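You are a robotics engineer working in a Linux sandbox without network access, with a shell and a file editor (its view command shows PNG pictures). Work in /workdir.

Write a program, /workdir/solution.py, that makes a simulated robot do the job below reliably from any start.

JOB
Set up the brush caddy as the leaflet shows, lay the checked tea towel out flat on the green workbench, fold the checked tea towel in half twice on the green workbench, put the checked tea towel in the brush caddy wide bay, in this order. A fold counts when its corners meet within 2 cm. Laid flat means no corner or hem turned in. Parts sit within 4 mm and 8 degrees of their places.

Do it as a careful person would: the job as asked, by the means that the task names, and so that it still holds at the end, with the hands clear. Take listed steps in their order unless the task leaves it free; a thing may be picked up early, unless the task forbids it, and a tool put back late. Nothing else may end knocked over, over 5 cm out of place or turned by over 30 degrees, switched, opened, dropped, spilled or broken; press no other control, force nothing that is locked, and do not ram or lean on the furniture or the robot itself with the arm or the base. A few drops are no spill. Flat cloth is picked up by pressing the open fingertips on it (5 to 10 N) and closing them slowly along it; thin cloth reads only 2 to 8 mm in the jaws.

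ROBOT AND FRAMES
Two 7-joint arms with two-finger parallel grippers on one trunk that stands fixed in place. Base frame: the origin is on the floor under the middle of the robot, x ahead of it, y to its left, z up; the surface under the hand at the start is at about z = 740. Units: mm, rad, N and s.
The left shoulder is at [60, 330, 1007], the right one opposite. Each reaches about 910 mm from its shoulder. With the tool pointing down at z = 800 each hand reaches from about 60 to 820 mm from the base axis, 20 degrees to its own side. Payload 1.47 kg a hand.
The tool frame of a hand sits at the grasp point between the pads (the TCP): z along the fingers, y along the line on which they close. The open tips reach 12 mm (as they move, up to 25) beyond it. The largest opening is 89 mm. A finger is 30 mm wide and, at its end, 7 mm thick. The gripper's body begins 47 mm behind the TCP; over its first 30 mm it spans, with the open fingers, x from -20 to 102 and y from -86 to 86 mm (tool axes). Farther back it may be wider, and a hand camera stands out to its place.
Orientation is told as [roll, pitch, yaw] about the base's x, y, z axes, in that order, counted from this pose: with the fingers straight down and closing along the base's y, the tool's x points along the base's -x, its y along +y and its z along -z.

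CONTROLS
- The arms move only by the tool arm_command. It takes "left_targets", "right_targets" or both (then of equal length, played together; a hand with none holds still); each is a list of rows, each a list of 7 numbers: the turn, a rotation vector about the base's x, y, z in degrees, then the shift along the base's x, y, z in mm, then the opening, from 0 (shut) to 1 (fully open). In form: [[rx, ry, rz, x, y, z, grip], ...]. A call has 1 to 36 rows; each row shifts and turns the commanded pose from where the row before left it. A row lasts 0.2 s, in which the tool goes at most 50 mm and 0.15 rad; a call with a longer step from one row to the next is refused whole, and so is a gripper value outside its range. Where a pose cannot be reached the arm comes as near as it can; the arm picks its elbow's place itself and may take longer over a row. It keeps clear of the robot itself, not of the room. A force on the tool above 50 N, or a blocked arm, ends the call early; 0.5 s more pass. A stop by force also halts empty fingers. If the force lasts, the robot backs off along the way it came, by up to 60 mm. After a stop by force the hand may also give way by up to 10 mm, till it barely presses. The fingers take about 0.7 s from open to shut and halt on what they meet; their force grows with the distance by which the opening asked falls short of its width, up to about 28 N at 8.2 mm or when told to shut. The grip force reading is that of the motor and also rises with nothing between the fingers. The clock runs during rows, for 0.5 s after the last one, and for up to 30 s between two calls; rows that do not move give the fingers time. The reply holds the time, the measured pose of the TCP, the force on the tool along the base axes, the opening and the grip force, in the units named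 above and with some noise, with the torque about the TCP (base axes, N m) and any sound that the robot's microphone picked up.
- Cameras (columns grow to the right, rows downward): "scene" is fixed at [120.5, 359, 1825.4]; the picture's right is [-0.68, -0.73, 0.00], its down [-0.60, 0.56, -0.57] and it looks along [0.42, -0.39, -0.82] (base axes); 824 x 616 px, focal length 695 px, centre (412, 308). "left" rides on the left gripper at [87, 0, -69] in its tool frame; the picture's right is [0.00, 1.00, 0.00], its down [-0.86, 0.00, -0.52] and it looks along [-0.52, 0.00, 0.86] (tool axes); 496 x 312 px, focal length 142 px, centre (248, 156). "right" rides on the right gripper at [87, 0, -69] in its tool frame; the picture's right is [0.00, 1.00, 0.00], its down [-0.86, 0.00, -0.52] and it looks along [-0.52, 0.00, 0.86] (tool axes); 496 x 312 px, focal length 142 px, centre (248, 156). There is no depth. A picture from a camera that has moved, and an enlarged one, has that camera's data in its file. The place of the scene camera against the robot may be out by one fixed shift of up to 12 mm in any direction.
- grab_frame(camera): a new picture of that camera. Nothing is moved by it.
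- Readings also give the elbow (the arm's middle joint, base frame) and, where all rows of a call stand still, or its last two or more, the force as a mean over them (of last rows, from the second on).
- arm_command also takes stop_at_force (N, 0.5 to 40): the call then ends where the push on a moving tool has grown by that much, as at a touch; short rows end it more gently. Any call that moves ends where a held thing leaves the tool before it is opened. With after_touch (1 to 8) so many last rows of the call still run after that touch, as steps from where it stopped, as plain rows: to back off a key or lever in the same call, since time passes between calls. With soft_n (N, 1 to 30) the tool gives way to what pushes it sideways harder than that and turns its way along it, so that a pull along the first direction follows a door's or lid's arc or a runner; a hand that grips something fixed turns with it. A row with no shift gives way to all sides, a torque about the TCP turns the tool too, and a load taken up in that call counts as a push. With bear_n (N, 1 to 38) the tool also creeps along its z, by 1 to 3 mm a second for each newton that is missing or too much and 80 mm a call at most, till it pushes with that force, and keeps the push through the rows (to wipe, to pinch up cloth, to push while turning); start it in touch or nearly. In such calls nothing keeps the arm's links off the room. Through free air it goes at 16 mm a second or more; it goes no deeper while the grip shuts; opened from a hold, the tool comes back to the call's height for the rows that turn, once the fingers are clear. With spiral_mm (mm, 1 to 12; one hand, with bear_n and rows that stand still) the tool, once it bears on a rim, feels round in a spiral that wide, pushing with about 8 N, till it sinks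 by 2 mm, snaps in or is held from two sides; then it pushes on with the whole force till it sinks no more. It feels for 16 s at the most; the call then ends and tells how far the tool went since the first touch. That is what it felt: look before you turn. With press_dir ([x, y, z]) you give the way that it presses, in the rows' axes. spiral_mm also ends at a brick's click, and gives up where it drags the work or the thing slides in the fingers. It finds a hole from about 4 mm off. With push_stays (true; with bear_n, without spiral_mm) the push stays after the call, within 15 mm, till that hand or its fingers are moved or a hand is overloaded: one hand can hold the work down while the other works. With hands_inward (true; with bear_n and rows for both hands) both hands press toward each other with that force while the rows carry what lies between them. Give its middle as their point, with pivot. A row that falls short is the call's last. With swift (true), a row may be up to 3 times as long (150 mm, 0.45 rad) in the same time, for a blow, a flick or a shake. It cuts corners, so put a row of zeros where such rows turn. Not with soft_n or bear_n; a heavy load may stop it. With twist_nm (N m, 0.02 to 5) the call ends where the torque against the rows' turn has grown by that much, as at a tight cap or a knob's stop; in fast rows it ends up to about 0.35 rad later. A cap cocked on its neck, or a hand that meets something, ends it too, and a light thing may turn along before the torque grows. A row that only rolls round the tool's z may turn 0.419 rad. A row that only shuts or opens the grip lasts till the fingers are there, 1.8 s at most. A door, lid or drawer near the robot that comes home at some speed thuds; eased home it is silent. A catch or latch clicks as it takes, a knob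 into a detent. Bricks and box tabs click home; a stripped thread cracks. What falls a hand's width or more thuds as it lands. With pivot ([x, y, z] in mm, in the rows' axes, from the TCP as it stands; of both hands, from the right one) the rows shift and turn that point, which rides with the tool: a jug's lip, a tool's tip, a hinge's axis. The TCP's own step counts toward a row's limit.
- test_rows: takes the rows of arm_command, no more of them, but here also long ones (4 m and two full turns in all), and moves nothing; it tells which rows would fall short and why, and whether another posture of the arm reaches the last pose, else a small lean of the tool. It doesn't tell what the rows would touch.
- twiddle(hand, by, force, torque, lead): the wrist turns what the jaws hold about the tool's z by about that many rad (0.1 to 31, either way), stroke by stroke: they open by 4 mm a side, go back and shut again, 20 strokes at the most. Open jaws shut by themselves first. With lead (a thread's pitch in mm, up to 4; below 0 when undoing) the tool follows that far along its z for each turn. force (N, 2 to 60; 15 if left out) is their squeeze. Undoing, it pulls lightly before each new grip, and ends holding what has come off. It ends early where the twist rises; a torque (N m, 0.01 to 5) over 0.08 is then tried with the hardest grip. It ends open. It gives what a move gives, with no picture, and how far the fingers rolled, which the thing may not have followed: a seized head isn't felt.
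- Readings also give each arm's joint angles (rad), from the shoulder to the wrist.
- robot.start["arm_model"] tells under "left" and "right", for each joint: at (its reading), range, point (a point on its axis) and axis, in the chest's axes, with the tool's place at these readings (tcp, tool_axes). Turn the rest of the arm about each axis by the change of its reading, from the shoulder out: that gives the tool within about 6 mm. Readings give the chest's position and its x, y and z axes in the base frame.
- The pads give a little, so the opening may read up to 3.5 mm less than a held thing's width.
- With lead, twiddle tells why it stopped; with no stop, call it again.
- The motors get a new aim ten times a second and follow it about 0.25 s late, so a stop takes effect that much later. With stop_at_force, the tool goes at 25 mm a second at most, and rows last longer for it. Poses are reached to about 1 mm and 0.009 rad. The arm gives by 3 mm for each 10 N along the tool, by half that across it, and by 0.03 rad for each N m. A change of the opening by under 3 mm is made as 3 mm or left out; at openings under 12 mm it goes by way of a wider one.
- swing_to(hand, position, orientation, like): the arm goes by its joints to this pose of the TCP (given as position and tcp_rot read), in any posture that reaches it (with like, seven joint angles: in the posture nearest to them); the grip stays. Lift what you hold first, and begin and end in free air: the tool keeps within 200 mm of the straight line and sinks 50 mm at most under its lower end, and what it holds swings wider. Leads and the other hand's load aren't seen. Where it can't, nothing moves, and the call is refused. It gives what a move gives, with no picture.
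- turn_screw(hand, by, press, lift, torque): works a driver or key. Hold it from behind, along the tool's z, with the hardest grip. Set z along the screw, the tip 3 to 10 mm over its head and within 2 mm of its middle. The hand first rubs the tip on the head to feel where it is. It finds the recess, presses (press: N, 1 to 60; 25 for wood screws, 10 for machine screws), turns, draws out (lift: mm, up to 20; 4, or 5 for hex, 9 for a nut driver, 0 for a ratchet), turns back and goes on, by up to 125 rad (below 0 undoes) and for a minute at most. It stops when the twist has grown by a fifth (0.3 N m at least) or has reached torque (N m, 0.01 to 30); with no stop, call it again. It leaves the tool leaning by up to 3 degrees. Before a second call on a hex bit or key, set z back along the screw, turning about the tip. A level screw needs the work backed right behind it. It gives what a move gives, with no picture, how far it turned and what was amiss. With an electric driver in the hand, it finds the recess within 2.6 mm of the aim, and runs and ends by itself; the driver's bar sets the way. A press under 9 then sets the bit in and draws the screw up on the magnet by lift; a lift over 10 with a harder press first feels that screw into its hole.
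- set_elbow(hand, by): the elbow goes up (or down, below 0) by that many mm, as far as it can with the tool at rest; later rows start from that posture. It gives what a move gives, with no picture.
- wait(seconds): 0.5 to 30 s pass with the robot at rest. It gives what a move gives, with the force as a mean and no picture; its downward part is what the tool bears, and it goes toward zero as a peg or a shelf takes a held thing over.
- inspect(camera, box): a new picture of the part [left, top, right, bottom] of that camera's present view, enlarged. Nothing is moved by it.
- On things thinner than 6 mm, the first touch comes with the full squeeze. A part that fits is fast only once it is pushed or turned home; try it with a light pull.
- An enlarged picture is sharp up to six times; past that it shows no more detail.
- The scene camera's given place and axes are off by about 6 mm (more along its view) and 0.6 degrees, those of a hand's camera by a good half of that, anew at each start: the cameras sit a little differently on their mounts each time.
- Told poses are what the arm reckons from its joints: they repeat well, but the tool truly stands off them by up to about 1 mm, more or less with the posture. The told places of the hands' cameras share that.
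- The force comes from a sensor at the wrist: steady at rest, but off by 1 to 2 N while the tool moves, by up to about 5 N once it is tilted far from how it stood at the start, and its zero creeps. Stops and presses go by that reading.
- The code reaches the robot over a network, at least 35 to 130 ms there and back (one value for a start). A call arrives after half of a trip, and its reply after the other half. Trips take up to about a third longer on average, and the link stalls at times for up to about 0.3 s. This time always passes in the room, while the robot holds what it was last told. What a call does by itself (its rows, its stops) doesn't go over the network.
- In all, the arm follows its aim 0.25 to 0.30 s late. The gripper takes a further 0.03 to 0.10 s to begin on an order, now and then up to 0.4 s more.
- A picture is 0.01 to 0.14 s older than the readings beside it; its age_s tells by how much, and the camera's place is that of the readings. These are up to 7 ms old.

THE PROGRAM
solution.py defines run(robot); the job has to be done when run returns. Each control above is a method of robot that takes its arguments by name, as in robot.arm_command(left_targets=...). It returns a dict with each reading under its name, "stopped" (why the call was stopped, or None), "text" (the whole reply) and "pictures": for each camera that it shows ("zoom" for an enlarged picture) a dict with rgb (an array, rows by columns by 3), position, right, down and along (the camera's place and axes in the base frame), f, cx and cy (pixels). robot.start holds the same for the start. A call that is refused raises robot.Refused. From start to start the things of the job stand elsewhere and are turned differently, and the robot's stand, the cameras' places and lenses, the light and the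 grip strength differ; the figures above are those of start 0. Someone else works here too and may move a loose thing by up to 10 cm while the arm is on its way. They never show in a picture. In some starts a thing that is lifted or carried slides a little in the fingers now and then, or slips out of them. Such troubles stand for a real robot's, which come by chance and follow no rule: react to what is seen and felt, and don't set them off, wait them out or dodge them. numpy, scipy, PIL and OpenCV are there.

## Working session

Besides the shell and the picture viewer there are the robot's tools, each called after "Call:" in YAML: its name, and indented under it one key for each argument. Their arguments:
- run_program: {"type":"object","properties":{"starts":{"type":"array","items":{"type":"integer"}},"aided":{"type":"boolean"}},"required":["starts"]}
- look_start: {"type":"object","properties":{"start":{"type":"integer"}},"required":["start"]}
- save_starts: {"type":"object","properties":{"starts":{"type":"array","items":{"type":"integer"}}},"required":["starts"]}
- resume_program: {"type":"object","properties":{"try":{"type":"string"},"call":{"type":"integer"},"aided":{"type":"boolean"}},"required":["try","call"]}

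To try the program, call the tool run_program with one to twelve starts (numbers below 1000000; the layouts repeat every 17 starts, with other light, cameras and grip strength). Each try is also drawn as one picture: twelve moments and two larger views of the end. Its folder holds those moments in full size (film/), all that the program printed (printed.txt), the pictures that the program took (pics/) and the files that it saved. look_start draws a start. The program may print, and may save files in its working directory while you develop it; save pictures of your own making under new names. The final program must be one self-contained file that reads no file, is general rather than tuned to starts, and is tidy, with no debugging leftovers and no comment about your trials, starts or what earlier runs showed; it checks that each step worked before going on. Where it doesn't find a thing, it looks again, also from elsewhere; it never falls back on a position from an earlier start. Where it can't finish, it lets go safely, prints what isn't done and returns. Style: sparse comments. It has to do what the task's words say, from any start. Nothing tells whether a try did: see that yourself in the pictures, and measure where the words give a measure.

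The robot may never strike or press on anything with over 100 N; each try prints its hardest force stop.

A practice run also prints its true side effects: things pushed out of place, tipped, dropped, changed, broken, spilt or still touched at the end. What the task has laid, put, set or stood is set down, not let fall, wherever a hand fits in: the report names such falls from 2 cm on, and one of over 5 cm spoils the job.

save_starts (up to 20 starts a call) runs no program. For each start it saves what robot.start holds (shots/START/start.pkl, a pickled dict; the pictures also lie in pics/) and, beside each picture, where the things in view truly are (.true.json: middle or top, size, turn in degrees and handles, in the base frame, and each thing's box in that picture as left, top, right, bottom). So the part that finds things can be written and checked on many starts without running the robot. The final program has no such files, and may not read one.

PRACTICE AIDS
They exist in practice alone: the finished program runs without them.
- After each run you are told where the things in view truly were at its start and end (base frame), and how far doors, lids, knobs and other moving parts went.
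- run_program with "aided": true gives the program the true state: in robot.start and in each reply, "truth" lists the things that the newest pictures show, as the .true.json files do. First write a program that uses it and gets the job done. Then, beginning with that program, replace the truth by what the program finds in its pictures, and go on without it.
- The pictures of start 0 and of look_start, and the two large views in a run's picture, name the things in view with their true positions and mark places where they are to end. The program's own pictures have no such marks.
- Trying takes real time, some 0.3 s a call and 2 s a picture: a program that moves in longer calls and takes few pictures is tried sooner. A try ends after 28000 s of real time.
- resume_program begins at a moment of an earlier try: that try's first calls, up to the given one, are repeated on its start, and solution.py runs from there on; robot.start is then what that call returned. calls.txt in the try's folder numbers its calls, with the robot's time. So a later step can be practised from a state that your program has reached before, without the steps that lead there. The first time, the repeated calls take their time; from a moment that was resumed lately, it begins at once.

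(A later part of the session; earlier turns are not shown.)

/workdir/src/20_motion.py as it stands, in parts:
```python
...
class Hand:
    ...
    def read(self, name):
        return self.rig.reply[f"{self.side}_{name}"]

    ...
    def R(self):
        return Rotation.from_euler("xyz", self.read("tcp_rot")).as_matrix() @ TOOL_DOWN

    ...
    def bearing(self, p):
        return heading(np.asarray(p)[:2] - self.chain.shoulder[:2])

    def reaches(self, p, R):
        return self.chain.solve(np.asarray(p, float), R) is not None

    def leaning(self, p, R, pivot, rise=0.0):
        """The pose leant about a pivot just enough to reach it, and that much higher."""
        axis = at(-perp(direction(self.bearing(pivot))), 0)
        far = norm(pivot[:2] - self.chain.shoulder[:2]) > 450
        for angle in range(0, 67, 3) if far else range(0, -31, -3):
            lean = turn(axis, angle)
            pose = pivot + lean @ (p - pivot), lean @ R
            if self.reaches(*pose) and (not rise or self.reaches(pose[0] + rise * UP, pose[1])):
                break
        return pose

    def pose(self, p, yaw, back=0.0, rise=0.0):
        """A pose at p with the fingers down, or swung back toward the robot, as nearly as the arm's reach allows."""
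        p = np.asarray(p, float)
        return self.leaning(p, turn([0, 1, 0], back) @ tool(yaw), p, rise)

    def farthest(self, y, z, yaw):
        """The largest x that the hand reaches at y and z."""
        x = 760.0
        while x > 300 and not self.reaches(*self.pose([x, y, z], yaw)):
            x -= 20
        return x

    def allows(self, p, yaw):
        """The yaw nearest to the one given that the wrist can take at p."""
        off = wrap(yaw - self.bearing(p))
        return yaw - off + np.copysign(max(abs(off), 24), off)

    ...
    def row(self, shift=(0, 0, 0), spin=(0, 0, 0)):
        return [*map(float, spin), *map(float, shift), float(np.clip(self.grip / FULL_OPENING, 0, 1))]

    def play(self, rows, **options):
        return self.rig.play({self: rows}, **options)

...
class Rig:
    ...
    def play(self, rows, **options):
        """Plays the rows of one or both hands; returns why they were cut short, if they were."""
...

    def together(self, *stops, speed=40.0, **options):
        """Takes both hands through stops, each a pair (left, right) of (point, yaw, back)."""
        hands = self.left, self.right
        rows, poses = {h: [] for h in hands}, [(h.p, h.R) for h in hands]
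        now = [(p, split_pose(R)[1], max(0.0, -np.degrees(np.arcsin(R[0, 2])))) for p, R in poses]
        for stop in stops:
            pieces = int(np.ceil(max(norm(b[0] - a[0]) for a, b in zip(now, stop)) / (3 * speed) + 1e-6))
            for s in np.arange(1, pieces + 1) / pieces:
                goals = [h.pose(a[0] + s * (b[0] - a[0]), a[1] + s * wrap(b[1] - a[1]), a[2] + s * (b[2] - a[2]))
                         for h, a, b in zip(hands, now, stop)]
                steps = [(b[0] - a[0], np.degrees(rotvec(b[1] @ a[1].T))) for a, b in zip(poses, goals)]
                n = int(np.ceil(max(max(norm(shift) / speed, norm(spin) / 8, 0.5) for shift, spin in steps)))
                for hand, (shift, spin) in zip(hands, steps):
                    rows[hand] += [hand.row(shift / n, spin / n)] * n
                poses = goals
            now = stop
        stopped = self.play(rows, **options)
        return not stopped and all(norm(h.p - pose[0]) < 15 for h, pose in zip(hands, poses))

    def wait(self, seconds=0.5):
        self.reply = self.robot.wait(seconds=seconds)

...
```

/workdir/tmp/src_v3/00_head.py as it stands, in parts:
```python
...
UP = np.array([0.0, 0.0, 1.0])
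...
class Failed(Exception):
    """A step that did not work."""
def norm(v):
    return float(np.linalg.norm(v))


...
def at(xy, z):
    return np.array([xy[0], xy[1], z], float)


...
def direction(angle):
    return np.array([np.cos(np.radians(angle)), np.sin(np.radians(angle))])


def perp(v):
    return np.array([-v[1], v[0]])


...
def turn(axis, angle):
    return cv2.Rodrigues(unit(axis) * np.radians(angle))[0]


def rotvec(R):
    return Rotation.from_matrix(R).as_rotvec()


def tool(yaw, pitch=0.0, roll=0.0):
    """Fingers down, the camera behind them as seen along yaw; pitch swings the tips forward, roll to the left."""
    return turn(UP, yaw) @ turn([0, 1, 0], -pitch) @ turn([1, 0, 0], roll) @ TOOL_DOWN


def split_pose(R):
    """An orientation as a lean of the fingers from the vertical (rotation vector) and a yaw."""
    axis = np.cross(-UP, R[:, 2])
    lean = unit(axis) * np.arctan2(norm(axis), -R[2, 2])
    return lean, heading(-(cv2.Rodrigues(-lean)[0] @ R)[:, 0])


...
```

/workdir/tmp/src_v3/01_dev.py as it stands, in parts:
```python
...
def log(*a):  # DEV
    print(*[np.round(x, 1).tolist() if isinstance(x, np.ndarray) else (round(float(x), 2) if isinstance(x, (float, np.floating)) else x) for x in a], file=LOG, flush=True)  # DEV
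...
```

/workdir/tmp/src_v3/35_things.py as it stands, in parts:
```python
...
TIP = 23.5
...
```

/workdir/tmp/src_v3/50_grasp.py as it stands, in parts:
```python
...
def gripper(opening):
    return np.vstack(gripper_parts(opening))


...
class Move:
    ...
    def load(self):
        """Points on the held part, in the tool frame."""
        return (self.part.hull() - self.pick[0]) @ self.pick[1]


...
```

```bash
cd /workdir; cat src/50_grasp.py src/55_assembly.py
```

```text
# ---------------------------------------------------------------- planning grasps

SPARE = 12.0
HOVER = 48.0


def gripper_parts(opening):
    """Points on the two fingers, on the body and wrist, and on the camera, in the tool frame."""
    half = opening / 2
    profile = np.vstack([[(half, TIP), (half + 7, TIP), (half + 7, 14), (half + 13, 12), (half + 13, 0)],
                         np.linspace((half + 13, -18), (52 + 0.43 * opening, -40 - 0.26 * opening), 6)])
    fingers = [np.array([(x, side * y, z) for x in (-15, -5, 5, 15) for y, z in profile]) for side in (-1, 1)]
    across = np.linspace(-53, 53, 10)
    body = np.vstack([grid(np.linspace(-28, 28, 6), across, -47), grid([-31, 31], across, -59),
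                      grid([-38, 38], across, np.arange(-71, -140, -13)), *[circle(50, z, 20) for z in range(-150, -250, -16)]])
    camera = np.vstack([grid(np.linspace(38, 102, 7), np.linspace(-25, 25, 5), -55), grid(102, [-25, -12, 0, 12, 25], [-70, -85])])
    return *fingers, body, camera


def gripper(opening):
    return np.vstack(gripper_parts(opening))


def close_view(hand, points, margin=25.0):
    """An enlarged picture that holds the points, less what the gripper itself hides."""
    *fingers, body, _ = gripper_parts(hand.opening)
    own = [finger[finger[:, 2] > -35] for finger in fingers] + [body[body[:, 2] > -60]]
    return zoom(hand, points, margin).without([hand.p + part @ hand.R.T for part in own])


def clearance(points, blocks):
    """The least distance between a set of points and the blocks."""
    offset = points[..., None, :2] - blocks[:, :2]
    ahead = offset[..., 0] * blocks[:, 4] + offset[..., 1] * blocks[:, 5]
    along = np.abs(ahead) - blocks[:, 2]
    across = np.abs(offset[..., 1] * blocks[:, 4] - offset[..., 0] * blocks[:, 5]) - blocks[:, 3]
    flat = np.hypot(np.maximum(along, 0), np.maximum(across, 0)) + np.minimum(np.maximum(along, across), 0) - blocks[:, 6]
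    over = (points[..., None, 2] - blocks[:, 7] - ahead * blocks[:, 8]) / np.hypot(1, blocks[:, 8])
    gaps = np.where((flat > 0) & (over > 0), np.hypot(flat, over), np.maximum(flat, over))
    return gaps.min((-1, -2), initial=100)


def posed(points, poses):
    return np.array([p + points @ R.T for p, R in poses])


def carry(hand, goal, blocks, load=np.zeros((0, 3))):
    """Up, across and down to a pose, as low as the things on the way allow."""
    points, best = np.vstack([gripper(hand.opening if len(load) else hand.grip), load]), None
    foot = load[np.argmin(load @ hand.R[2])] if len(load) else np.zeros(3)
    for z in np.arange(BENCH + 110, BENCH + 330, 20):
        tops = [(p, R) if p[2] >= z else hand.leaning(at(p, z), R, at(p, z) + R @ foot) for p, R in ((hand.p, hand.R), goal)]
        across = hand.path(*tops, speed=15, spin=5)[len(hand.path(tops[0], speed=15, spin=5)) - 1:]
        gap = clearance(posed(points, across), blocks[blocks[:, 7] > z - 190]).min()
        if best is None or gap > best[0] + 1:
            best = gap, tops
        if gap > 14:
            break
    log("CARRY", z, best[0])  # DEV
    if norm(best[1][0][0] - hand.p) > 2:
        hand.move(best[1][0])
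    hand.travel(*best[1][1])
    hand.move(goal, speed=30)


def stances(thing, hold, blocks, picking=False):
    """The poses with which the open gripper can have a hold on a thing, each with a cost, the roomiest first."""
    poses = [(thing.centre + frame @ hold[1], frame @ hold[2]) for frame in thing.frames()]
    points = posed(gripper(thing.width + SPARE), poses)
    near = np.linalg.norm(blocks[:, :2] - thing.centre[:2], axis=1) < 260 + blocks[:, 2:4].max(1)
    gaps = clearance(points, blocks[near & (blocks[:, 7] > max(thing.floor + 1, points[..., 2].min() - 11))])
    eyes = posed(CAMERA[None], poses) + HOVER * UP
    sights = clearance(eyes + (thing.centre + (thing.centre[2] - thing.floor) / 2 * UP - eyes) * np.linspace(0.2, 0.9, 12)[:, None],
                       blocks[near]) if picking else np.full(len(poses), 100)
    found = [(max(0, 11 - gap) ** 2 / 8 + 4 * (sight < 3), pose)
             for gap, sight, pose, low in zip(gaps, sights, poses, points[..., 2].min(1))
             if gap > 2 and low > thing.floor + 2 and pose[1][2, 2] < (-0.68 if thing.upright else -0.5)]
    return sorted(found, key=lambda stance: stance[0])


def best_stance(hand, found, rise, blocks):
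    """The cheapest of the stances that a hand can take and rise from."""
    def cost(stance):
        p, R = stance[1]
        return (stance[0] + ((norm(p[:2] - hand.chain.shoulder[:2]) - 470) / 170) ** 2
                + (wrap(split_pose(R)[1] - hand.bearing(p) + 180) / 140) ** 2)

    for stance in sorted(found, key=cost):
        p, R = stance[1]
        if abs(wrap(split_pose(R)[1] - hand.bearing(p))) < 12 or norm(p - 250 * R[:, 2] - hand.chain.shoulder) > 760:
            continue
        q = hand.chain.solve(p + rise * UP, R)
        q = hand.chain.solve(p, R) if q is not None else None
        if q is not None and abs(q[5]) > 0.25:
            joints = hand.chain.forward(q)[2]
            if clearance(np.linspace(joints[3], joints[5], 8), blocks) > 65:
                return cost(stance) + 10 * max(0, 0.7 - q[5]), stance[1]
    return np.inf, None


class Move:
    """Which hand takes a part where, and with what poses."""

    def __init__(self, cost, hand, part, pick, goal, place):
        self.cost, self.hand, self.part, self.pick, self.goal, self.place = cost, hand, part, pick, goal, place

    def carried(self):
        """The part where the hand holds it now."""
        R = self.hand.R @ self.pick[1].T
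        return self.part.moved(self.hand.p - R @ self.pick[0], R)

    def load(self):
        """Points on the held part, in the tool frame."""
        return (self.part.hull() - self.pick[0]) @ self.pick[1]


def plan_move(hands, part, goal, depth, blocks):
    """The cheapest way to take a part to a goal that is entered from depth above; None if there is none."""
    best = None
    for hold in sorted(part.holds(), key=lambda hold: hold[0]):
        if best and hold[0] + 1 > best.cost:
            break
        places = stances(goal, hold, blocks)
        picks = places and stances(part, hold, blocks, True)
        if not picks or best and hold[0] + picks[0][0] + places[0][0] + 1 > best.cost:
            continue
        for hand in hands:
            first, pick = best_stance(hand, picks, HOVER, blocks)
            second, place = best_stance(hand, places if pick else [], max(HOVER, depth + SPARE), blocks)
            if place and (best is None or hold[0] + first + second < best.cost):
                best = Move(hold[0] + first + second, hand, part, pick, goal, place)
    return best


# ---------------------------------------------------------------- setting up the caddy

TRIES = 10
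# The leaflet's steps: a part, the place of its foot in the caddy and how deep it goes in.
STEPS = ([(tube, (Caddy.PEGS, v, Caddy.FLOOR), 14) for tube, v in zip(TUBES, Caddy.ROW)]
         + [(brush, (Caddy.PEGS, v, Caddy.PEG_TOP), 61) for brush, v in zip(BRUSHES, Caddy.ROW)]
         + [(STICK, (Caddy.HOLES, v, Caddy.FLOOR), 20) for v in Caddy.ROW]
         + [(HANDLE, (Caddy.SLOT, 0, Caddy.FLOOR), 33)])


def shift_between(old, new):
    """The level motion (p, R) that takes a thing to where it is seen now."""
    swing = new.yaw - old.yaw if isinstance(old, Flat) else 0 if old.upright else heading(new.axis) - heading(old.axis)
    R = turn(UP, swing)
    a, b = (thing.point([0, 0, 0]) if isinstance(thing, Flat) else thing.head if thing.upright else thing.centre
            for thing in (old, new))
    return at(b - R @ a, 0), R


def shifted(pose, motion):
    return motion[0] + motion[1] @ pose[0], motion[1] @ pose[1]


class Assembly:
    def __init__(self, scene):
        self.scene, self.hands = scene, list(scene.rig.hands.values())
        self.done = []
        self.load = None

    def seat(self, step):
        return step[0].standing(self.scene.caddy, step[1])

    def parts(self, but=None):
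        return [self.seat(step) for step in self.done if step is not but] + [part for part in self.scene.loose if part is not but]

    def blocks(self, but=None):
        return self.scene.blocks(self.parts(but))

    def clear_view(self, view, thing, but):
        """The view less the other parts that stand in front of a thing."""
        distance = norm((thing.centre - view.eye)[:2])
        return view.without([part.hull() for part in self.parts(but) if 8 < norm((part.centre - thing.centre)[:2])
                             and norm((part.centre - view.eye)[:2]) < distance + 10])

    def take_stock(self):
        scene = self.scene
        space = scene.survey()
        kinds = [step[0] for step in STEPS if step not in self.done]
        scene.loose = []
        for kind in dict.fromkeys(kinds):
            scene.loose += scene.find_parts(space, kind, kinds.count(kind), self.parts())
        return len(scene.loose) == len(kinds)

    def holds(self, hand, part):
        return part.width - 4.5 < hand.opening < part.width + 3

    def pick(self, move):
        """Grips a part where a close look shows it."""
        hand, part = self.scene.use(move.hand), move.part
        hand.grip = part.width + SPARE
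        carry(hand, (move.pick[0] + HOVER * UP, move.pick[1]), self.blocks())
        TRUTH["tag"] = "pick"  # DEV
        view = self.clear_view(close_view(hand, part.hull()), part, part)
        if isinstance(part, Handle):
            seen, sure = part.fitted([view], 3.0, 1.0, 0.3)
        else:
            seen, sure = part.fitted([view], 7.0, 1.0, 0.3, (35 * (part.upright and part.length > 100), 0))
        log("PICK", part.name, sure, seen.centre - part.centre, seen.axis * 100, true_miss(seen))  # DEV
        note(kind="pick", part=part, seen=seen)  # DEV
        if sure < 0.2:
            if not self.scene.is_doubted(part):
                self.scene.doubted.append(part.centre)
                raise Failed(f"the {part.name} is no longer there")
            seen = part
        p, R = shifted(move.pick, shift_between(part, seen))
        hand.move((p + 32 * UP, R))
        if hand.move(p, stop_at_force=4):
            hand.move(p + HOVER * UP)
            raise Failed(f"something is in the way of the {part.name}")
        hand.set_grip(max(part.width - 9, 0))
        if not self.holds(hand, part):
            self.let_go(hand, part)
            raise Failed(f"the fingers missed the {part.name}")
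        self.load = move, (p, R)
        hand.move(p + HOVER * UP, speed=20)

    def let_go(self, hand, part):
        hand.set_grip(part.width + SPARE, 2)
        self.load = None
        hand.move(hand.p + HOVER * UP, speed=25)

    def put_back(self):
        move, (p, R) = self.load
        if self.holds(move.hand, move.part):
            carry(move.hand, (p + HOVER * UP, R), self.blocks(move.part), move.load())
            move.hand.move(p - 3 * UP, stop_at_force=8 if isinstance(move.part, Handle) else 3)
        self.let_go(move.hand, move.part)

    def pass_rim(self, hand, p):
        """Eases the handle past the rim; where an end lands on it, tries again a little toward the other end."""
        along, rim = at(direction(self.scene.caddy.yaw + 90), 0), p[2] + Caddy.RIM - Caddy.FLOOR
        step, free = 0.0, hand.moment
        for attempt in range(1, 11):
            for depth in (3, 6, 9):
                landed = hand.move(at(hand.p, rim - depth), speed=1.5, stop_at_force=2.5) or norm(hand.moment - free) > 0.1
                log("MOMENT", depth, (hand.moment - free) * 100)  # DEV
                if landed:
                    break
            else:
                return
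            on_jaws = hand.p[2] > rim + 7.5
            hand.shift(-0.8 * UP)
            pressed = hand.moment
            hand.shift(4 * UP)
            lever = np.cross(UP, pressed - hand.moment) @ along
            log("RIM", hand.p - p, pressed - hand.moment, lever)  # DEV
            if on_jaws:
                hand.shift(np.cross(UP, along) * 1.5 * attempt * (-1) ** attempt)
            else:
                step = -np.sign(lever) * (0.8 if lever * step > 0 else 1.4)
                hand.shift(step * along)

    def foot_error(self, hand, rod, view):
        """How far the foot of a held rod, whose height is known, has swung aside in the fingers."""
        points, tangents, signs = rod.contours(view, (0, 0), rod)
        pads, closing = hand.p + 14 * hand.R[:, 2], hand.R[:, 1]

        def moved(points, x):
            return pads + (points - pads) @ turn(closing, x[0]).T + x[1] * closing + x[2] * np.cross(closing, UP) + x[3] * UP

        fits = [refine([view], lambda x, _: (moved(points, x), tangents, signs), [tilt, 0, 0, 0], [4, 2, 1.5, 0.7], (4, 3, 1.8, 1.2))
                for tilt in (0, -4, 4)]
        x, share = max(fits, key=lambda fit: fit[1] - 0.004 * abs(fit[0][0]))
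        log("FOOT", x, share, moved(rod.foot, x) - rod.foot)  # DEV
        return at(moved(rod.foot, x) - rod.foot, 0) * (share > 0.5)

    def put(self, move, depth):
        hand, scene, held = move.hand, self.scene, move.part
        planned, slid = scene.caddy, 0.0
        carry(hand, (move.place[0] + (max(depth, 14) + SPARE + 4) * UP, move.place[1]), self.blocks(held), move.load())
        for attempt in range(5):
            if not self.holds(hand, held):
                raise Failed(f"the {held.name} slipped out")
            TRUTH["tag"] = "put"  # DEV
            now = move.carried().moved(-slid * UP, np.eye(3))
            view = close_view(hand, move.goal.hull() * [1, 1, 0] + (BENCH + 25) * UP, 65)
            caddy, share = scene.caddy.fitted([view.without([part.hull() for part in self.parts(held) + [now]])], 3.0, 0.6, 0.3)
            log("PUT", held.name, share, caddy.xy - scene.caddy.xy, caddy.yaw - scene.caddy.yaw, true_miss(now))  # DEV
            note(kind="put", caddy=caddy, before=scene.caddy, nominal=now)  # DEV
            if share < 0.3:
                raise Failed("the caddy is no longer there")
            scene.caddy = caddy
            p, R = shifted(move.place, shift_between(planned, caddy))
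            if attempt and isinstance(held, Rod):
                p -= self.foot_error(hand, now, view) + (0, 0, 2, -2, 0)[attempt] * np.cross(R[:, 1], UP)
            hand.move((at(p, min(hand.p[2], p[2] + depth + 10)), R))
            if isinstance(held, Handle):
                self.pass_rim(hand, p + slid * UP)
            if depth:
                hand.move(at(hand.p, p[2] + depth - 5), speed=2.5, stop_at_force=7) or hand.move(at(hand.p, p[2] - 6), stop_at_force=7)
            else:
                hand.move(p - 6 * UP, stop_at_force=3)
            log("SHORT", hand.p - p)  # DEV
            if depth and hand.p[2] - p[2] > 5:
                stuck = hand.p[2] - p[2] > depth - (13 if isinstance(held, Handle) else 2)
                if not stuck or attempt == 4:
                    hand.play([hand.row()] * 4, bear_n=10, press_dir=[0, 0, -1], **({"spiral_mm": 4} if stuck else {}))
                    log("PRESS", hand.p - p)  # DEV
            short = hand.p[2] - p[2]
            if short < (max(depth - 4, 10) if isinstance(held, Rod) else 6):
                self.let_go(hand, held)
                return move.goal.moved(*shift_between(planned, caddy))
            if isinstance(held, Handle) and short < 20:
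                hand.move(at(hand.p, p[2] + depth + 20), speed=15)
                break
            slid = float(np.clip(short - depth, 0, 12))
            hand.move(at(hand.p, p[2] + depth + slid + 6))
        raise Failed(f"the {held.name} does not go in")

    def is_home(self, hand, handle):
        """Presses on the handle's top, near each end, and feels whether it is down on the floor."""
        hand.grip = 0
        for _ in range(2):
            proud = []
            for u in (32, -32):
                p = handle.point([u, 0, 90 + TIP])
                R = tool(handle.yaw + 180 * (abs(wrap(handle.yaw - hand.yaw)) > 90))
                p, R = hand.leaning(p, R, p - TIP * UP, 70)
                carry(hand, (p + 25 * UP, R), self.blocks())
                hand.move(p - 6 * UP, stop_at_force=6)
                proud.append(hand.p[2] - p[2])
                hand.move(p + 70 * UP)
            log("PROUD", np.array(proud))  # DEV
            if max(proud) < 4.5:
                return True
        return False

    def moves(self, part, step):
        """A way to its seat: straight there, or else by way of the bay, where it can be gripped anew."""
        caddy, blocks, seat, depth = self.scene.caddy, self.blocks(part), self.seat(step), step[2]
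        direct = plan_move(self.hands, part, seat, depth, blocks)
        if direct or isinstance(part, Handle):
            return direct and (direct.cost, direct, depth)
        middle = caddy.point([Caddy.BAY, 0, Caddy.FLOOR])
        rests = [part.placed(middle + part.length / 2 * UP)]
        for yaw in (180, 270, 90, 225, 135) if not part.upright else ():
            axis = at(direction(caddy.yaw + yaw), 0)
            rests.append(part.placed(middle + part.radius * UP - (70 - part.length / 2) * axis, axis))
        for rest in rests:
            first = plan_move(self.hands, part, rest, 0, blocks)
            second = first and plan_move(self.hands, rest, seat, depth, blocks)
            if second:
                return 10 + first.cost + second.cost, first, 0
        return None

    def seated(self, views, step):
        seat = self.seat(step)
        views = [self.clear_view(view, seat, step) for view in views]
        if isinstance(seat, Handle):
            seen, sure = seat.fitted(views, 2.0, 1.0, 4.0)
        else:
            seen, sure = seat.fitted(views, 3.0, 4.0, 4.0, (step[2] * (not seat.bore), 0))
        log("CHECK", seat.name, sure, seen.centre - seat.centre, seen.axis * 100, true_miss(seat))  # DEV
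        note(kind="check", seat=seat, seen=seen)  # DEV
        return sure > 0.2 and norm(seen.centre - seat.centre) < 7 and abs(seen.centre[2] - seat.centre[2]) < 4

    def look_over(self, steps):
        """Keeps as done those of the steps whose parts are seen in their seats."""
        scene, views = self.scene, []
        hand, target = scene.use(scene.rig.right), scene.caddy.point([85, 0, 70])
        TRUTH["tag"] = "over"  # DEV
        for ahead in (-60, 90):
            look_down(hand, target + at(direction(scene.caddy.yaw) * ahead, 0), 300, hand.bearing(target) + 180)
            views.append(close_view(hand, scene.caddy.point(grid([30, 155], [-100, 100], [8, 120])), 10))
        self.done = steps
        scene.caddy = scene.caddy.fitted([view.without([part.hull() for part in self.parts()]) for view in views], 4.0, 1.5, 0.5)[0]
        self.done = [step for step in steps if self.seated(views, step)]

    def do(self, step):
        scene = self.scene
        for _ in range(3):
            ways = [way for way in (self.moves(part, step) for part in scene.loose if part.name == step[0].name) if way]
            if not ways:
                raise Failed(f"no {step[0].name} is in sight and in reach")
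            _, move, depth = min(ways, key=lambda way: way[0])
            log("MOVE", step[0].name, move.hand.side, move.cost, depth)  # DEV
            self.pick(move)
            rest = self.put(move, depth)
            scene.loose.remove(move.part)
            if isinstance(rest, Handle) and not self.is_home(move.hand, rest):
                raise Failed("the handle does not sit right")
            if depth:
                self.done.append(step)
                TRUTH["tag"] = "check"  # DEV
                if not self.seated([close_view(move.hand, self.seat(step).hull())], step):
                    self.look_over(self.done)
                if step not in self.done:
                    raise Failed(f"the {step[0].name} does not sit right")
                return
            scene.loose.append(rest)
        raise Failed(f"the {step[0].name} cannot be brought to its place")

    def run(self):
        """Returns the names of the parts that are not in place."""
        tried = []
        for attempt in range(TRIES):
            try:
                if self.load:
                    self.put_back()
                if not self.take_stock():
                    if tried:
                        self.look_over(tried)
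                    if not self.take_stock() and attempt < TRIES - 3:
                        raise Failed("not all parts are in sight")
                for step in STEPS:
                    if step not in self.done:
                        tried += [step] * (step not in tried)
                        self.do(step)
                self.look_over(self.done)
                if len(self.done) == len(STEPS):
                    break
            except Failed as trouble:
                log("TROUBLE", trouble)  # DEV
                print(f"Looking again: {trouble}.")
        return [step[0].name for step in STEPS if step not in self.done]
```

```bash
cd /workdir; cp -r src tmp/src_v4; sed -n 1,110p src/35_things.py; cat tmp/ik1.py; cat mock2.py; ls shots | tr '\n' ' '
```

```text
# ---------------------------------------------------------------- the things

BENCH = 740.0
TIP = 23.5


def block(centre, half, top, yaw=0.0, radius=0.0, slope=0.0):
    """An obstacle that rises from the bench: a rounded rectangle and its top, which may slope along it."""
    return np.array([centre[0], centre[1], half[0], half[1], *direction(yaw), radius, top, slope])


class Rod:
    """A round part. Its bands are (from, to, colour) along the axis, from the foot."""

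    def __init__(self, name, radius, bands, bore=0.0):
        self.name, self.radius, self.bands, self.bore = name, radius, bands, bore
        self.length, self.width = bands[-1][1], 2 * radius
        self.colour = bands[0][2]
        self.centre, self.axis = None, UP

    def placed(self, centre, axis=UP):
        rod = copy.copy(self)
        rod.centre, rod.axis = np.array(centre, float), unit(axis)
        return rod

    def standing(self, on, foot):
        return self.placed(on.point(foot) + self.length / 2 * UP)

    def moved(self, p, R):
        return self.placed(p + R @ self.centre, R @ self.axis)

    def end(self, sign):
        return self.centre + sign * self.axis * self.length / 2

    @property
    def foot(self):
        return self.end(-1)

    @property
    def head(self):
        return self.end(1)

    @property
    def upright(self):
        return self.axis[2] > 0.9

    def blocks(self):
        half = norm((self.head - self.centre)[:2])
        top = self.centre[2] + abs(self.axis[2]) * self.length / 2 + self.radius * norm(self.axis[:2])
        return [block(self.centre, (half, 0), top, heading(self.axis), self.radius + 1)]

    @property
    def floor(self):
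        return self.centre[2] - (self.length / 2 if self.upright else self.radius)

    def frames(self):
        """All the orientations in which it looks the same; their z is its axis."""
        y = np.array([0.0, 1, 0]) if self.upright else unit(np.cross(UP, self.axis))
        x = unit(np.cross(y, self.axis))
        frame = np.array([x, np.cross(self.axis, x), self.axis]).T
        if self.upright:
            return [frame @ turn(UP, spin) for spin in range(0, 360, 15)]
        frames = [frame, frame @ turn(UP, 180)]
        return frames + [f @ turn([0, 1, 0], 180) for f in frames if self.bore]

    def holds(self):
        """Ways to grip it: a cost and the tool's pose in its frame."""
        ways = []
        if self.upright:
            for pitch in (0, 10, -10, 20, -20, 32, -32, 44):
                for cost, depth in ((0, 16), (1, 10), (4, 4)):
                    ways.append((cost + (pitch / 12) ** 2, pitch, depth + 8 * (self.length > 100), 13))
        else:
            for pitch in (35, 45, 60, 74, 82, 90, 105, 120, -60, -74, -82, -90, -105, -120):
                sin, cos = np.abs(direction(pitch))[::-1]
                ahead = TIP - (self.radius - 2.5 - 15 * cos) / sin
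                for depth in np.arange(10, 43 if self.bore else 66, 9):
                    ways.append((abs(depth - 22) / 15 + (abs(pitch) - 35) / 10, pitch, depth + 13 * direction(pitch)[0], ahead))
        return [(cost, (self.length / 2 - depth) * UP - ahead * tool(0, pitch)[:, 2], tool(0, pitch))
                for cost, pitch, depth, ahead in ways]

    def hull(self):
        rings = np.vstack([circle(self.radius, z) for z in np.linspace(-0.5, 0.5, 7) * self.length])
        return self.centre + rings @ self.frames()[0].T

    def facing(self, view):
        """Directions across the axis, toward the camera and sideways, and the half angle of the side in view."""
        offset = view.eye - self.centre
        offset = offset - self.axis * (offset @ self.axis)
        toward = unit(offset + 1e-3 * view.axes[:, 0])
        return toward, np.cross(self.axis, toward), np.degrees(np.arccos(self.radius / max(norm(offset), self.radius + 0.1)))

    def contours(self, view, hidden, like):
        """What shows of its outline, bands and ends, but for the lengths hidden at its foot and head."""
        toward, side, half = self.facing(view)
        low, high = hidden[0], self.length - hidden[1]
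        parts = []
        for sign in (-1, 1):
            edge = self.foot + self.radius * (turn(self.axis, sign * half) @ toward)
            parts.append(line(edge + (low + 2) * self.axis, edge + (high - 2) * self.axis, 12))
        for height in [band[0] for band in self.bands] + [self.length]:
            if low <= height <= high:
                parts.append(arc(self.foot + height * self.axis, toward, side, self.radius, -65, 65, 10))
        for sign, covered in ((1, hidden[1]), (-1, hidden[0])):
            if not covered and sign * unit(view.eye - like.end(sign)) @ like.axis > 0.35:
                end = self.end(sign)
                parts.append(arc(end, toward, side, self.radius, 80, 280, 16))
                if self.bore:
                    parts.append(arc(end, toward, sign * side, self.bore, 0, 360, 24, -1))
        return joined(*parts)
import pickle,glob,numpy as np,sys,os
os.chdir('/workdir/tmp')
src=open('/workdir/solution.py').read(); exec(src.split('def guard')[0])
for f in sorted(glob.glob('/workdir/tmp/state_*.pkl')):
    d=pickle.load(open(f,'rb')); print(f[-12:],round(d['front']),round(d['left_edge']),end=' | ')
st=pickle.load(open('/workdir/shots/8/start.pkl','rb'))
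L,H=Chain(st,'left'),Chain(st,'right'); print(); print(L.low,L.high); print(H.forward(H.zero)[2].round())
def seg(P,a,b):
    t=np.clip((P-a)@(b-a)/((b-a)@(b-a)+1e-9),0,1); return np.linalg.norm(P-a-t[:,None]*(b-a),axis=1).min()
for x in (180,230):
 for yl in (-263,-220):
  for z in (110,290):
    for phi in (0,20,40):
        out=[]
        for ch,y,yaw in ((L,yl,90),(H,yl-260,270)):
            R=turn([0,1,0],phi)@tool(yaw); p=np.array([x,y,740+z])-TIP*R[:,2]; q=ch.posture(p,R); out.append((p,R,q,ch.solve(p,R) is not None))
        if out[0][2] is None or out[1][2] is None: print(x,yl,z,phi,'none'); continue
        J=H.forward(out[1][2])[2]; G=out[0][0]+gripper(0)@out[0][1].T; JL=L.forward(out[0][2])[2]
        G=np.vstack([G]); col=seg(G,J[1]-[0,0,300],J[1]); up=seg(G,J[1],J[3]); fo=seg(G,J[3],J[5])
        FA=np.linspace(JL[3],JL[5],10)
        print(x,yl,z,phi,out[0][3],out[1][3],'L',out[0][2].round(1),'R',out[1][2].round(1),'col %d up %d fo %d | Lfore-up %d'%(col,up,fo,min(seg(FA,J[1],J[3]),seg(FA,J[3],J[5]))))
"""Runs the towel moves on a kinematic robot with saved plans."""
import sys,os,pickle; sys.path.insert(0,'/workdir'); sys.path.insert(0,'/workdir/tmp')
import numpy as np,cv2,json
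from scipy.spatial.transform import Rotation
n=int(sys.argv[1]); D=f'/workdir/tmp/mock2/x_start{n}'; os.makedirs(D,exist_ok=True); os.chdir(D)
for f in os.listdir('.'): os.remove(f)
g={}; exec(compile(open('/workdir/solution.py').read(),'solution.py','exec'),g)
class Robot:
    class Refused(Exception): pass
    def __init__(s):
        s.start=pickle.load(open(f'/workdir/shots/{n%17}/start.pkl','rb')); s.r=dict(s.start)
        s.ch={h:g['Chain'](s.start,h) for h in('left','right')}
    def out(s,stopped=None,**k):
        s.r['text']=''; s.r['stopped']=stopped; return dict(s.r,**k)
    def set(s,h,p,R):
        q=s.ch[h].posture(p,R)
        if q is None: print('UNREACHABLE',h,p.round()); return False
        if s.ch[h].solve(p,R) is None: print('tight',h,p.round(),round(g['split_pose'](R)[1]),q.round(1))
        s.r[h+'_joint angles']=q; s.r[h+'_position']=p; s.r[h+'_tcp_rot']=Rotation.from_matrix(R@g['TOOL_DOWN']).as_euler('xyz'); return True
    def arm_command(s,**k):
        stopped=None
        for h in('left','right'):
            rows=k.get(h+'_targets')
            if not rows: continue
            assert 1<=len(rows)<=36
            p=np.array(s.r[h+'_position'],float); R=Rotation.from_euler('xyz',s.r[h+'_tcp_rot']).as_matrix()@g['TOOL_DOWN']
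            for r in rows:
                m=3 if k.get('swift') else 1
                assert np.linalg.norm(r[3:6])<=50*m and np.radians(np.linalg.norm(r[:3]))<=0.15*m and 0<=r[6]<=1,r
                p=p+r[3:6]; R=Rotation.from_rotvec(np.radians(r[:3])).as_matrix()@R
            if 'stop_at_force' in k:
                stopped='touch'; p[2]=max(p[2],766)
                if rows[0][4]<-5: p[1]+=50
            s.set(h,p,R); s.r[h+'_opening']=max(rows[-1][6]*88.8,2)
        s.r['clock']+=0.2*len(rows or k['left_targets'])+0.5
        return s.out(stopped)
    def swing_to(s,hand,position,orientation,like): s.set(hand,np.array(position),Rotation.from_euler('xyz',orientation).as_matrix()@g['TOOL_DOWN']); return s.out()
    def set_elbow(s,**k): return s.out()
    def wait(s,**k): return s.out()
g['note_air']=lambda s:None
class P(g['Plan']):
    def __init__(s,f):
        s.rgb=np.float32(cv2.imread(f.replace('json','png'))[...,::-1]); d=json.load(open(f)); s.origin=np.array(d['origin']); s.d=d
        s.xy=s.origin-np.stack(np.mgrid[:s.rgb.shape[0],:s.rgb.shape[1]],-1); s.seen=s.rgb.sum(-1)>0
def cloth(run,k):
    p=P(f'/workdir/runs/{run}_start{n}/plan{k:02d}.json'); return g['Cloth'](p,p.seen&(p.xy[...,0]>p.xy[...,0].min()+12))
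robot=Robot(); rig,S,R=g['load_state'](robot); T=g['Towel'](S)
def step(name,f):
    t=robot.r['clock']
    try: f(); print(name,'ok %.0fs'%(robot.r['clock']-t))
    except g['Failed'] as e: print(name,'Failed',e)
exec(open('/workdir/'+sys.argv[2]).read())
0 1 10 11 12 13 14 15 16 2 3 4 5 6 7 8 9 
```

```bash
cd /workdir; python3 - <<'E'
import json,glob,numpy as np
for s in range(17):
    T={}
    for f in glob.glob(f'shots/{s}/pics/*.true.json'):
        d=json.load(open(f)); d=d if isinstance(d,list) else d.get('things',d)
        for t in d: T[t['name']]=t
    out=[]
    for n,t in T.items():
        if any(k in n for k in ('brush caddy','board','leaflet','towel')) and 'bay' not in n:
            out.append((n[-8:],np.round(t.get('centre',t.get('top',[0])))[:2].astype(int).tolist(),t.get('yaw')))
    print(s,out)
E
```

```text
0 [('sh caddy', [373, -60], -93.0), ('ea towel', [547, -355], None), ('sh board', [579, -50], -89.0)]
1 [('sh caddy', [334, -55], -93.0), ('ea towel', [369, -456], None), ('sh board', [533, -108], -90.0)]
2 [('sh caddy', [332, -84], -94.0), ('ea towel', [397, -476], None), (' leaflet', [734, -432], -86.0), ('sh board', [533, -76], -88.0)]
3 [('sh caddy', [335, -114], -89.0), ('ea towel', [395, -482], None), ('sh board', [533, -86], -93.0)]
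4 [('sh caddy', [385, -44], -87.0), ('ea towel', [530, -431], None), ('sh board', [592, 3], -91.0)]
5 [('sh caddy', [374, -221], -86.0), ('ea towel', [465, -587], None), ('sh board', [582, -222], -89.0), (' leaflet', [825, -377], -98.0)]
6 [('sh caddy', [344, -123], -94.0), ('ea towel', [468, -423], None), ('sh board', [544, -133], -87.0)]
7 [('sh caddy', [371, -101], -92.0), ('ea towel', [437, -359], None), ('sh board', [583, -41], -88.0)]
8 [('sh caddy', [382, -82], -86.0), ('ea towel', [468, -439], None), ('sh board', [583, -58], -90.0)]
9 [('sh caddy', [355, -79], -90.0), ('ea towel', [446, -494], None), ('sh board', [536, -74], -91.0)]
10 [('sh caddy', [330, -152], -88.0), ('ea towel', [475, -541], None), ('sh board', [533, -158], -90.0)]
11 [('sh caddy', [396, -109], -88.0), ('ea towel', [485, -482], None), ('sh board', [586, -51], -89.0)]
12 [('sh caddy', [326, 20], -90.0), ('ea towel', [430, -387], None), ('sh board', [525, -22], -89.0)]
13 [('sh caddy', [430, -126], 87.0), ('ea towel', [566, -444], None), ('sh board', [633, -108], -90.0)]
14 [('sh caddy', [431, -206], -87.0), ('ea towel', [594, -505], None), ('sh board', [642, -146], -91.0)]
15 [('sh caddy', [335, -107], -85.0), ('ea towel', [427, -458], None), (' leaflet', [754, -270], -102.0)]
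16 [('sh caddy', [341, -121], -89.0), ('ea towel', [431, -452], None), ('sh board', [534, -90], -92.0)]
```

```bash
cd /workdir; python3 - <<'E'
import re
p='src/20_motion.py'; s=open(p).read()
a=s.index("    def leaning(self"); b=s.index("    def allows(self")
s=s[:a]+'''    def leaning(self, p, R, pivot, rise=0.0):
        """The pose leant about a pivot just enough to reach it, and that much higher; unchanged if no lean helps."""
        axis = at(-perp(direction(self.bearing(pivot))), 0)
        far = norm(pivot[:2] - self.chain.shoulder[:2]) > 450
        for angle in range(0, 67, 3) if far else range(0, -43, -3):
            lean = turn(axis, angle)
            pose = pivot + lean @ (p - pivot), lean @ R
            if self.reaches(*pose) and (not rise or self.reaches(pose[0] + rise * UP, pose[1])):
                return pose
        return p, R

    def pose(self, p, yaw, rise=0.0):
        """A pose at p with the fingers down, as nearly as the arm's reach allows."""
        p = np.asarray(p, float)
        return self.leaning(p, tool(yaw), p, rise)

    def tip_pose(self, tip, R, rise=0.0):
        """The pose that has the fingertips at a place, leant as far as the arm's reach needs."""
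        return self.leaning(tip - TIP * R[:, 2], R, tip, rise)

'''+s[b:]
s=s.replace('''    @property
    def yaw(self):
        return split_pose(self.R)[1]
''','''    @property
    def tip(self):
        return self.p + TIP * self.R[:, 2]

    @property
    def yaw(self):
        return split_pose(self.R)[1]
''')
a=s.index("    def together(self"); b=s.index("    def wait(self")
s=s[:a]+'''    def together(self, *stops, speed=40.0):
        """Takes both hands through stops, each a pair (left, right) of (fingertip place, orientation)."""
        hands = self.left, self.right
        rows, poses, now = {h: [] for h in hands}, [(h.p, h.R) for h in hands], [(h.tip, h.R) for h in hands]
        for stop in stops:
            pieces = int(np.ceil(max(norm(b[0] - a[0]) for a, b in zip(now, stop)) / (3 * speed) + 1e-6))
            for s in np.arange(1, pieces + 1) / pieces:
                goals = [h.tip_pose(a[0] + s * (b[0] - a[0]), cv2.Rodrigues(s * rotvec(b[1] @ a[1].T))[0] @ a[1])
                         for h, a, b in zip(hands, now, stop)]
                log("DUET", [(h.reaches(*g), int(np.degrees(norm(split_pose(g[1])[0])))) for h, g in zip(hands, goals)], (lambda a, b: np.linalg.norm(a[:, None] - b, axis=-1).min())(*[p + gripper(0) @ R.T for p, R in goals]))  # DEV
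                steps = [(b[0] - a[0], np.degrees(rotvec(b[1] @ a[1].T))) for a, b in zip(poses, goals)]
                n = int(np.ceil(max(max(norm(shift) / speed, norm(spin) / 7.5, 0.5) for shift, spin in steps)))
                for hand, (shift, spin) in zip(hands, steps):
                    rows[hand] += [hand.row(shift / n, spin / n)] * n
                poses = goals
            now = stop
        if self.play(rows) or any(norm(h.p - pose[0]) > 15 for h, pose in zip(hands, poses)):
            raise Failed("the hands did not get to their places")

'''+s[b:]
open(p,'w').write(s)
E
grep -n "farthest(\|\.pose(.*back" src/*.py; sed -n 110,304p src/35_things.py | grep -n "class Leaflet" -A28
```

```text
src/70_towel.py:235:        room = min(self.left.farthest(self.home[1] - 18, BENCH + 320, 180 - yaws[0]), self.back - 25, self.home[0] + 340) - self.home[0]
src/70_towel.py:244:        end = min(self.left.farthest(self.home[1] - 18, BENCH + 30, 90), self.back - 50, self.home[0] + start + 315) - self.home[0]
144:class Leaflet(Flat):
145-    """Given by the middle of its lower edge; it leans back along its x."""
146-    EDGES = outline([(135, 210, 265), (0, 210, 1), (0, -210, 1), (135, -210, 265)], 10)
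147-    SOLID = ((97, 0, 98, 211, 194),)
148-    SLOPE = 265 / 135
149-    SAMPLES = (("pale", np.vstack([grid(6, np.linspace(-200, 200, 9), 12), grid(35, [-200, 200], 68)])),
150-               ("bench", grid(-9, np.linspace(-200, 200, 9), 0)),
151-               ("not pale", np.vstack([grid(6, [-220, 220], 12), grid(20, [-220, 220], 40)])))
152-    YAWS = range(-40, 41, 2)
153-
154-
155-class Handle(Flat):
156-    """Given by the middle of its lower edge, which runs along its x."""
157-    name, width, upright, axis = "handle", 6.0, True, UP
158-    EDGES = joined(*[outline([(-95, v, 20), (-95, v, 50), (-50, v, 90), (50, v, 90), (95, v, 50), (95, v, 20)], 6) for v in (-3, 3)],
159-                   line(np.array([-50.0, -3, 90]), np.array([-50.0, 3, 90]), 3),
160-                   line(np.array([50.0, -3, 90]), np.array([50.0, 3, 90]), 3))
161-    SOLID = ((0, 0, 95, 4, 55), (0, 0, 88, 4, 72), (0, 0, 70, 4, 90))
162-    SAMPLES = (("busy", grid(np.linspace(-47, 47, 9), 0, 95)), ("busy", grid(np.linspace(-30, 30, 5), 0, 57)),
163-               ("wood", grid([-85, -60, 60, 85], 0, [25, 50])), ("wood", grid(np.linspace(-45, 45, 5), 0, 90)),
164-               ("not busy", grid([-70, -60, 60, 70], 0, 95)))
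165-    YAWS = range(0, 180, 3)
166-
167-    @property
168-    def centre(self):
169-        return self.point([0, 0, 0])
170-
171-    @property
172-    def floor(self):
```

```bash
cd /workdir; ls runs | sed 's/_start.*//' | uniq -c | tail -32 | tr '\n' ';'; echo; grep -l "MARK tri" runs/*/log.txt | head -40 | tr '\n' ' '; echo; for f in runs/054_*/log.txt runs/049_*/log.txt; do awk '/MARK tri/{t=1} t&&/^AIR/{print; getline; print; t=0}' $f; done | cut -c1-170 | head -60
```

```text
      1 044;      4 045;      1 046;      1 047;     12 048;     12 049;      1 050;      1 051;      1 052;      1 053;      1 054;      1 055;      1 056;      1 057;      1 058;      1 059;      1 060;      1 061;      1 062;      1 063;      1 064;      1 065;      1 066;      1 067;      1 068;      1 069;      1 070;      1 071;      1 072;      1 073;      1 074;      1 075;
runs/048_start0/log.txt runs/048_start1/log.txt runs/048_start10/log.txt runs/048_start12/log.txt runs/048_start13/log.txt runs/048_start15/log.txt runs/048_start2/log.txt runs/048_start3/log.txt runs/048_start4/log.txt runs/048_start6/log.txt runs/048_start7/log.txt runs/048_start8/log.txt runs/049_start0/log.txt runs/049_start1/log.txt runs/049_start10/log.txt runs/049_start12/log.txt runs/049_start13/log.txt runs/049_start15/log.txt runs/049_start2/log.txt runs/049_start3/log.txt runs/049_start4/log.txt runs/049_start6/log.txt runs/049_start7/log.txt runs/049_start8/log.txt 
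AIR [374.9, -262.7, 1040.1] [375.4, -628.1, 1040.2] 2.4 4.3
TOWEL [[388, -641, 1005], [384, -474, 828], [376, -254, 1024], [369, -476, 856]] 0.17 1046.0 [243.0, 295.0, 278.0, 223.0]
AIR [375.4, -263.5, 1040.9] [374.8, -627.8, 1040.4] 2.0 2.8
TOWEL [[378, -253, 1013], [401, -445, 811], [374, -643, 1014], [375, -449, 823]] 0.21 1034.0 [280.0, 285.0, 272.0, 273.0]
AIR [352.9, -263.7, 1041.1] [352.2, -627.6, 1040.3] 2.6 1.9
TOWEL [[352, -649, 1026], [345, -452, 817], [356, -247, 1013], [356, -438, 841]] 0.24 1038.0 [287.0, 284.0, 257.0, 281.0]
AIR [352.4, -263.6, 1040.1] [351.7, -628.2, 1040.2] 2.6 2.6
TOWEL [[330, -247, 981], [359, -383, 890], [352, -652, 1017], [340, -461, 835]] 0.13 1040.0 [166.0, 298.0, 264.0, 259.0]
AIR [352.4, -263.3, 1040.3] [353.2, -627.4, 1040.1] 2.9 2.9
TOWEL [[355, -247, 1012], [351, -422, 858], [354, -652, 1024], [338, -458, 862]] 0.22 1043.0 [233.0, 284.0, 253.0, 259.0]
AIR [375.1, -263.9, 1040.8] [375.4, -627.6, 1040.0] 2.3 3.2
TOWEL [[375, -641, 1033], [369, -462, 809], [380, -249, 1011], [370, -404, 839]] 0.21 1033.0 [287.0, 294.0, 232.0, 306.0]
AIR [414.8, -263.3, 1040.9] [415.1, -628.3, 1040.1] 2.4 3.6
TOWEL [[415, -641, 1032], [409, -460, 816], [420, -244, 1011], [429, -390, 862]] 0.18 1040.0 [282.0, 291.0, 209.0, 303.0]
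AIR [352.2, -263.2, 1040.0] [351.8, -628.0, 1040.5] 2.8 2.0
TOWEL [[366, -456, 818], [358, -648, 1013], [373, -411, 832], [353, -255, 1032]] 0.18 1037.0 [274.0, 299.0, 254.0, 294.0]
AIR [352.5, -263.7, 1039.6] [352.3, -628.3, 1040.2] 2.8 6.4
TOWEL [[353, -247, 1030], [354, -420, 842], [352, -650, 1019], [362, -493, 860]] 0.18 1043.0 [255.0, 290.0, 224.0, 299.0]
AIR [353.1, -263.1, 1040.9] [353.2, -627.1, 1040.2] 2.4 2.4
TOWEL [[354, -648, 1030], [338, -461, 820], [356, -248, 1011], [322, -432, 811]] 0.22 1035.0 [282.0, 287.0, 274.0, 309.0]
AIR [375.2, -263.2, 1040.6] [374.5, -628.0, 1040.7] 2.9 2.6
TOWEL [[381, -252, 1010], [380, -502, 933], [374, -650, 1025], [382, -431, 836]] 0.18 1048.0 [262.0, 174.0, 289.0, 250.0]
AIR [374.9, -263.1, 1040.7] [374.6, -628.5, 1039.8] 2.9 10.9
TOWEL [[379, -646, 1020], [338, -474, 857], [377, -251, 1021], [358, -436, 850]] 0.23 1043.0 [240.0, 280.0, 253.0, 271.0]
AIR [374.5, -263.4, 1040.7] [374.9, -627.6, 1040.3] 4.0 2.8
TOWEL [[374, -638, 1032], [375, -449, 822], [379, -255, 1003], [398, -382, 875]] 0.13 1038.0 [283.0, 265.0, 181.0, 301.0]
AIR [374.7, -263.9, 1041.4] [375.1, -627.8, 1040.7] 4.4 2.8
TOWEL [[379, -243, 1019], [377, -415, 849], [375, -637, 1033], [345, -462, 863]] 0.2 1043.0 [242.0, 288.0, 246.0, 271.0]
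AIR [374.8, -262.9, 1040.6] [374.9, -627.6, 1040.5] 3.2 2.3
TOWEL [[374, -654, 1026], [376, -449, 813], [377, -246, 1017], [379, -412, 896]] 0.21 1042.0 [296.0, 288.0, 205.0, 275.0]
AIR [374.8, -263.1, 1040.8] [374.9, -627.9, 1040.3] 4.0 3.2
TOWEL [[377, -243, 1029], [375, -437, 887], [376, -653, 1013], [335, -536, 987]] 0.22 1047.0 [240.0, 250.0, 127.0, 299.0]
AIR [374.7, -262.9, 1040.4] [375.4, -627.4, 1040.6] 2.8 2.8
TOWEL [[375, -640, 1034], [355, -459, 841], [378, -244, 1015], [355, -424, 812]] 0.2 1034.0 [265.0, 278.0, 272.0, 310.0]
AIR [373.9, -262.3, 1039.2] [374.1, -627.8, 1040.3] 2.9 3.1
TOWEL [[374, -635, 1034], [365, -455, 829], [377, -250, 1009], [376, -442, 842]] 0.2 1037.0 [273.0, 273.0, 254.0, 272.0]
```

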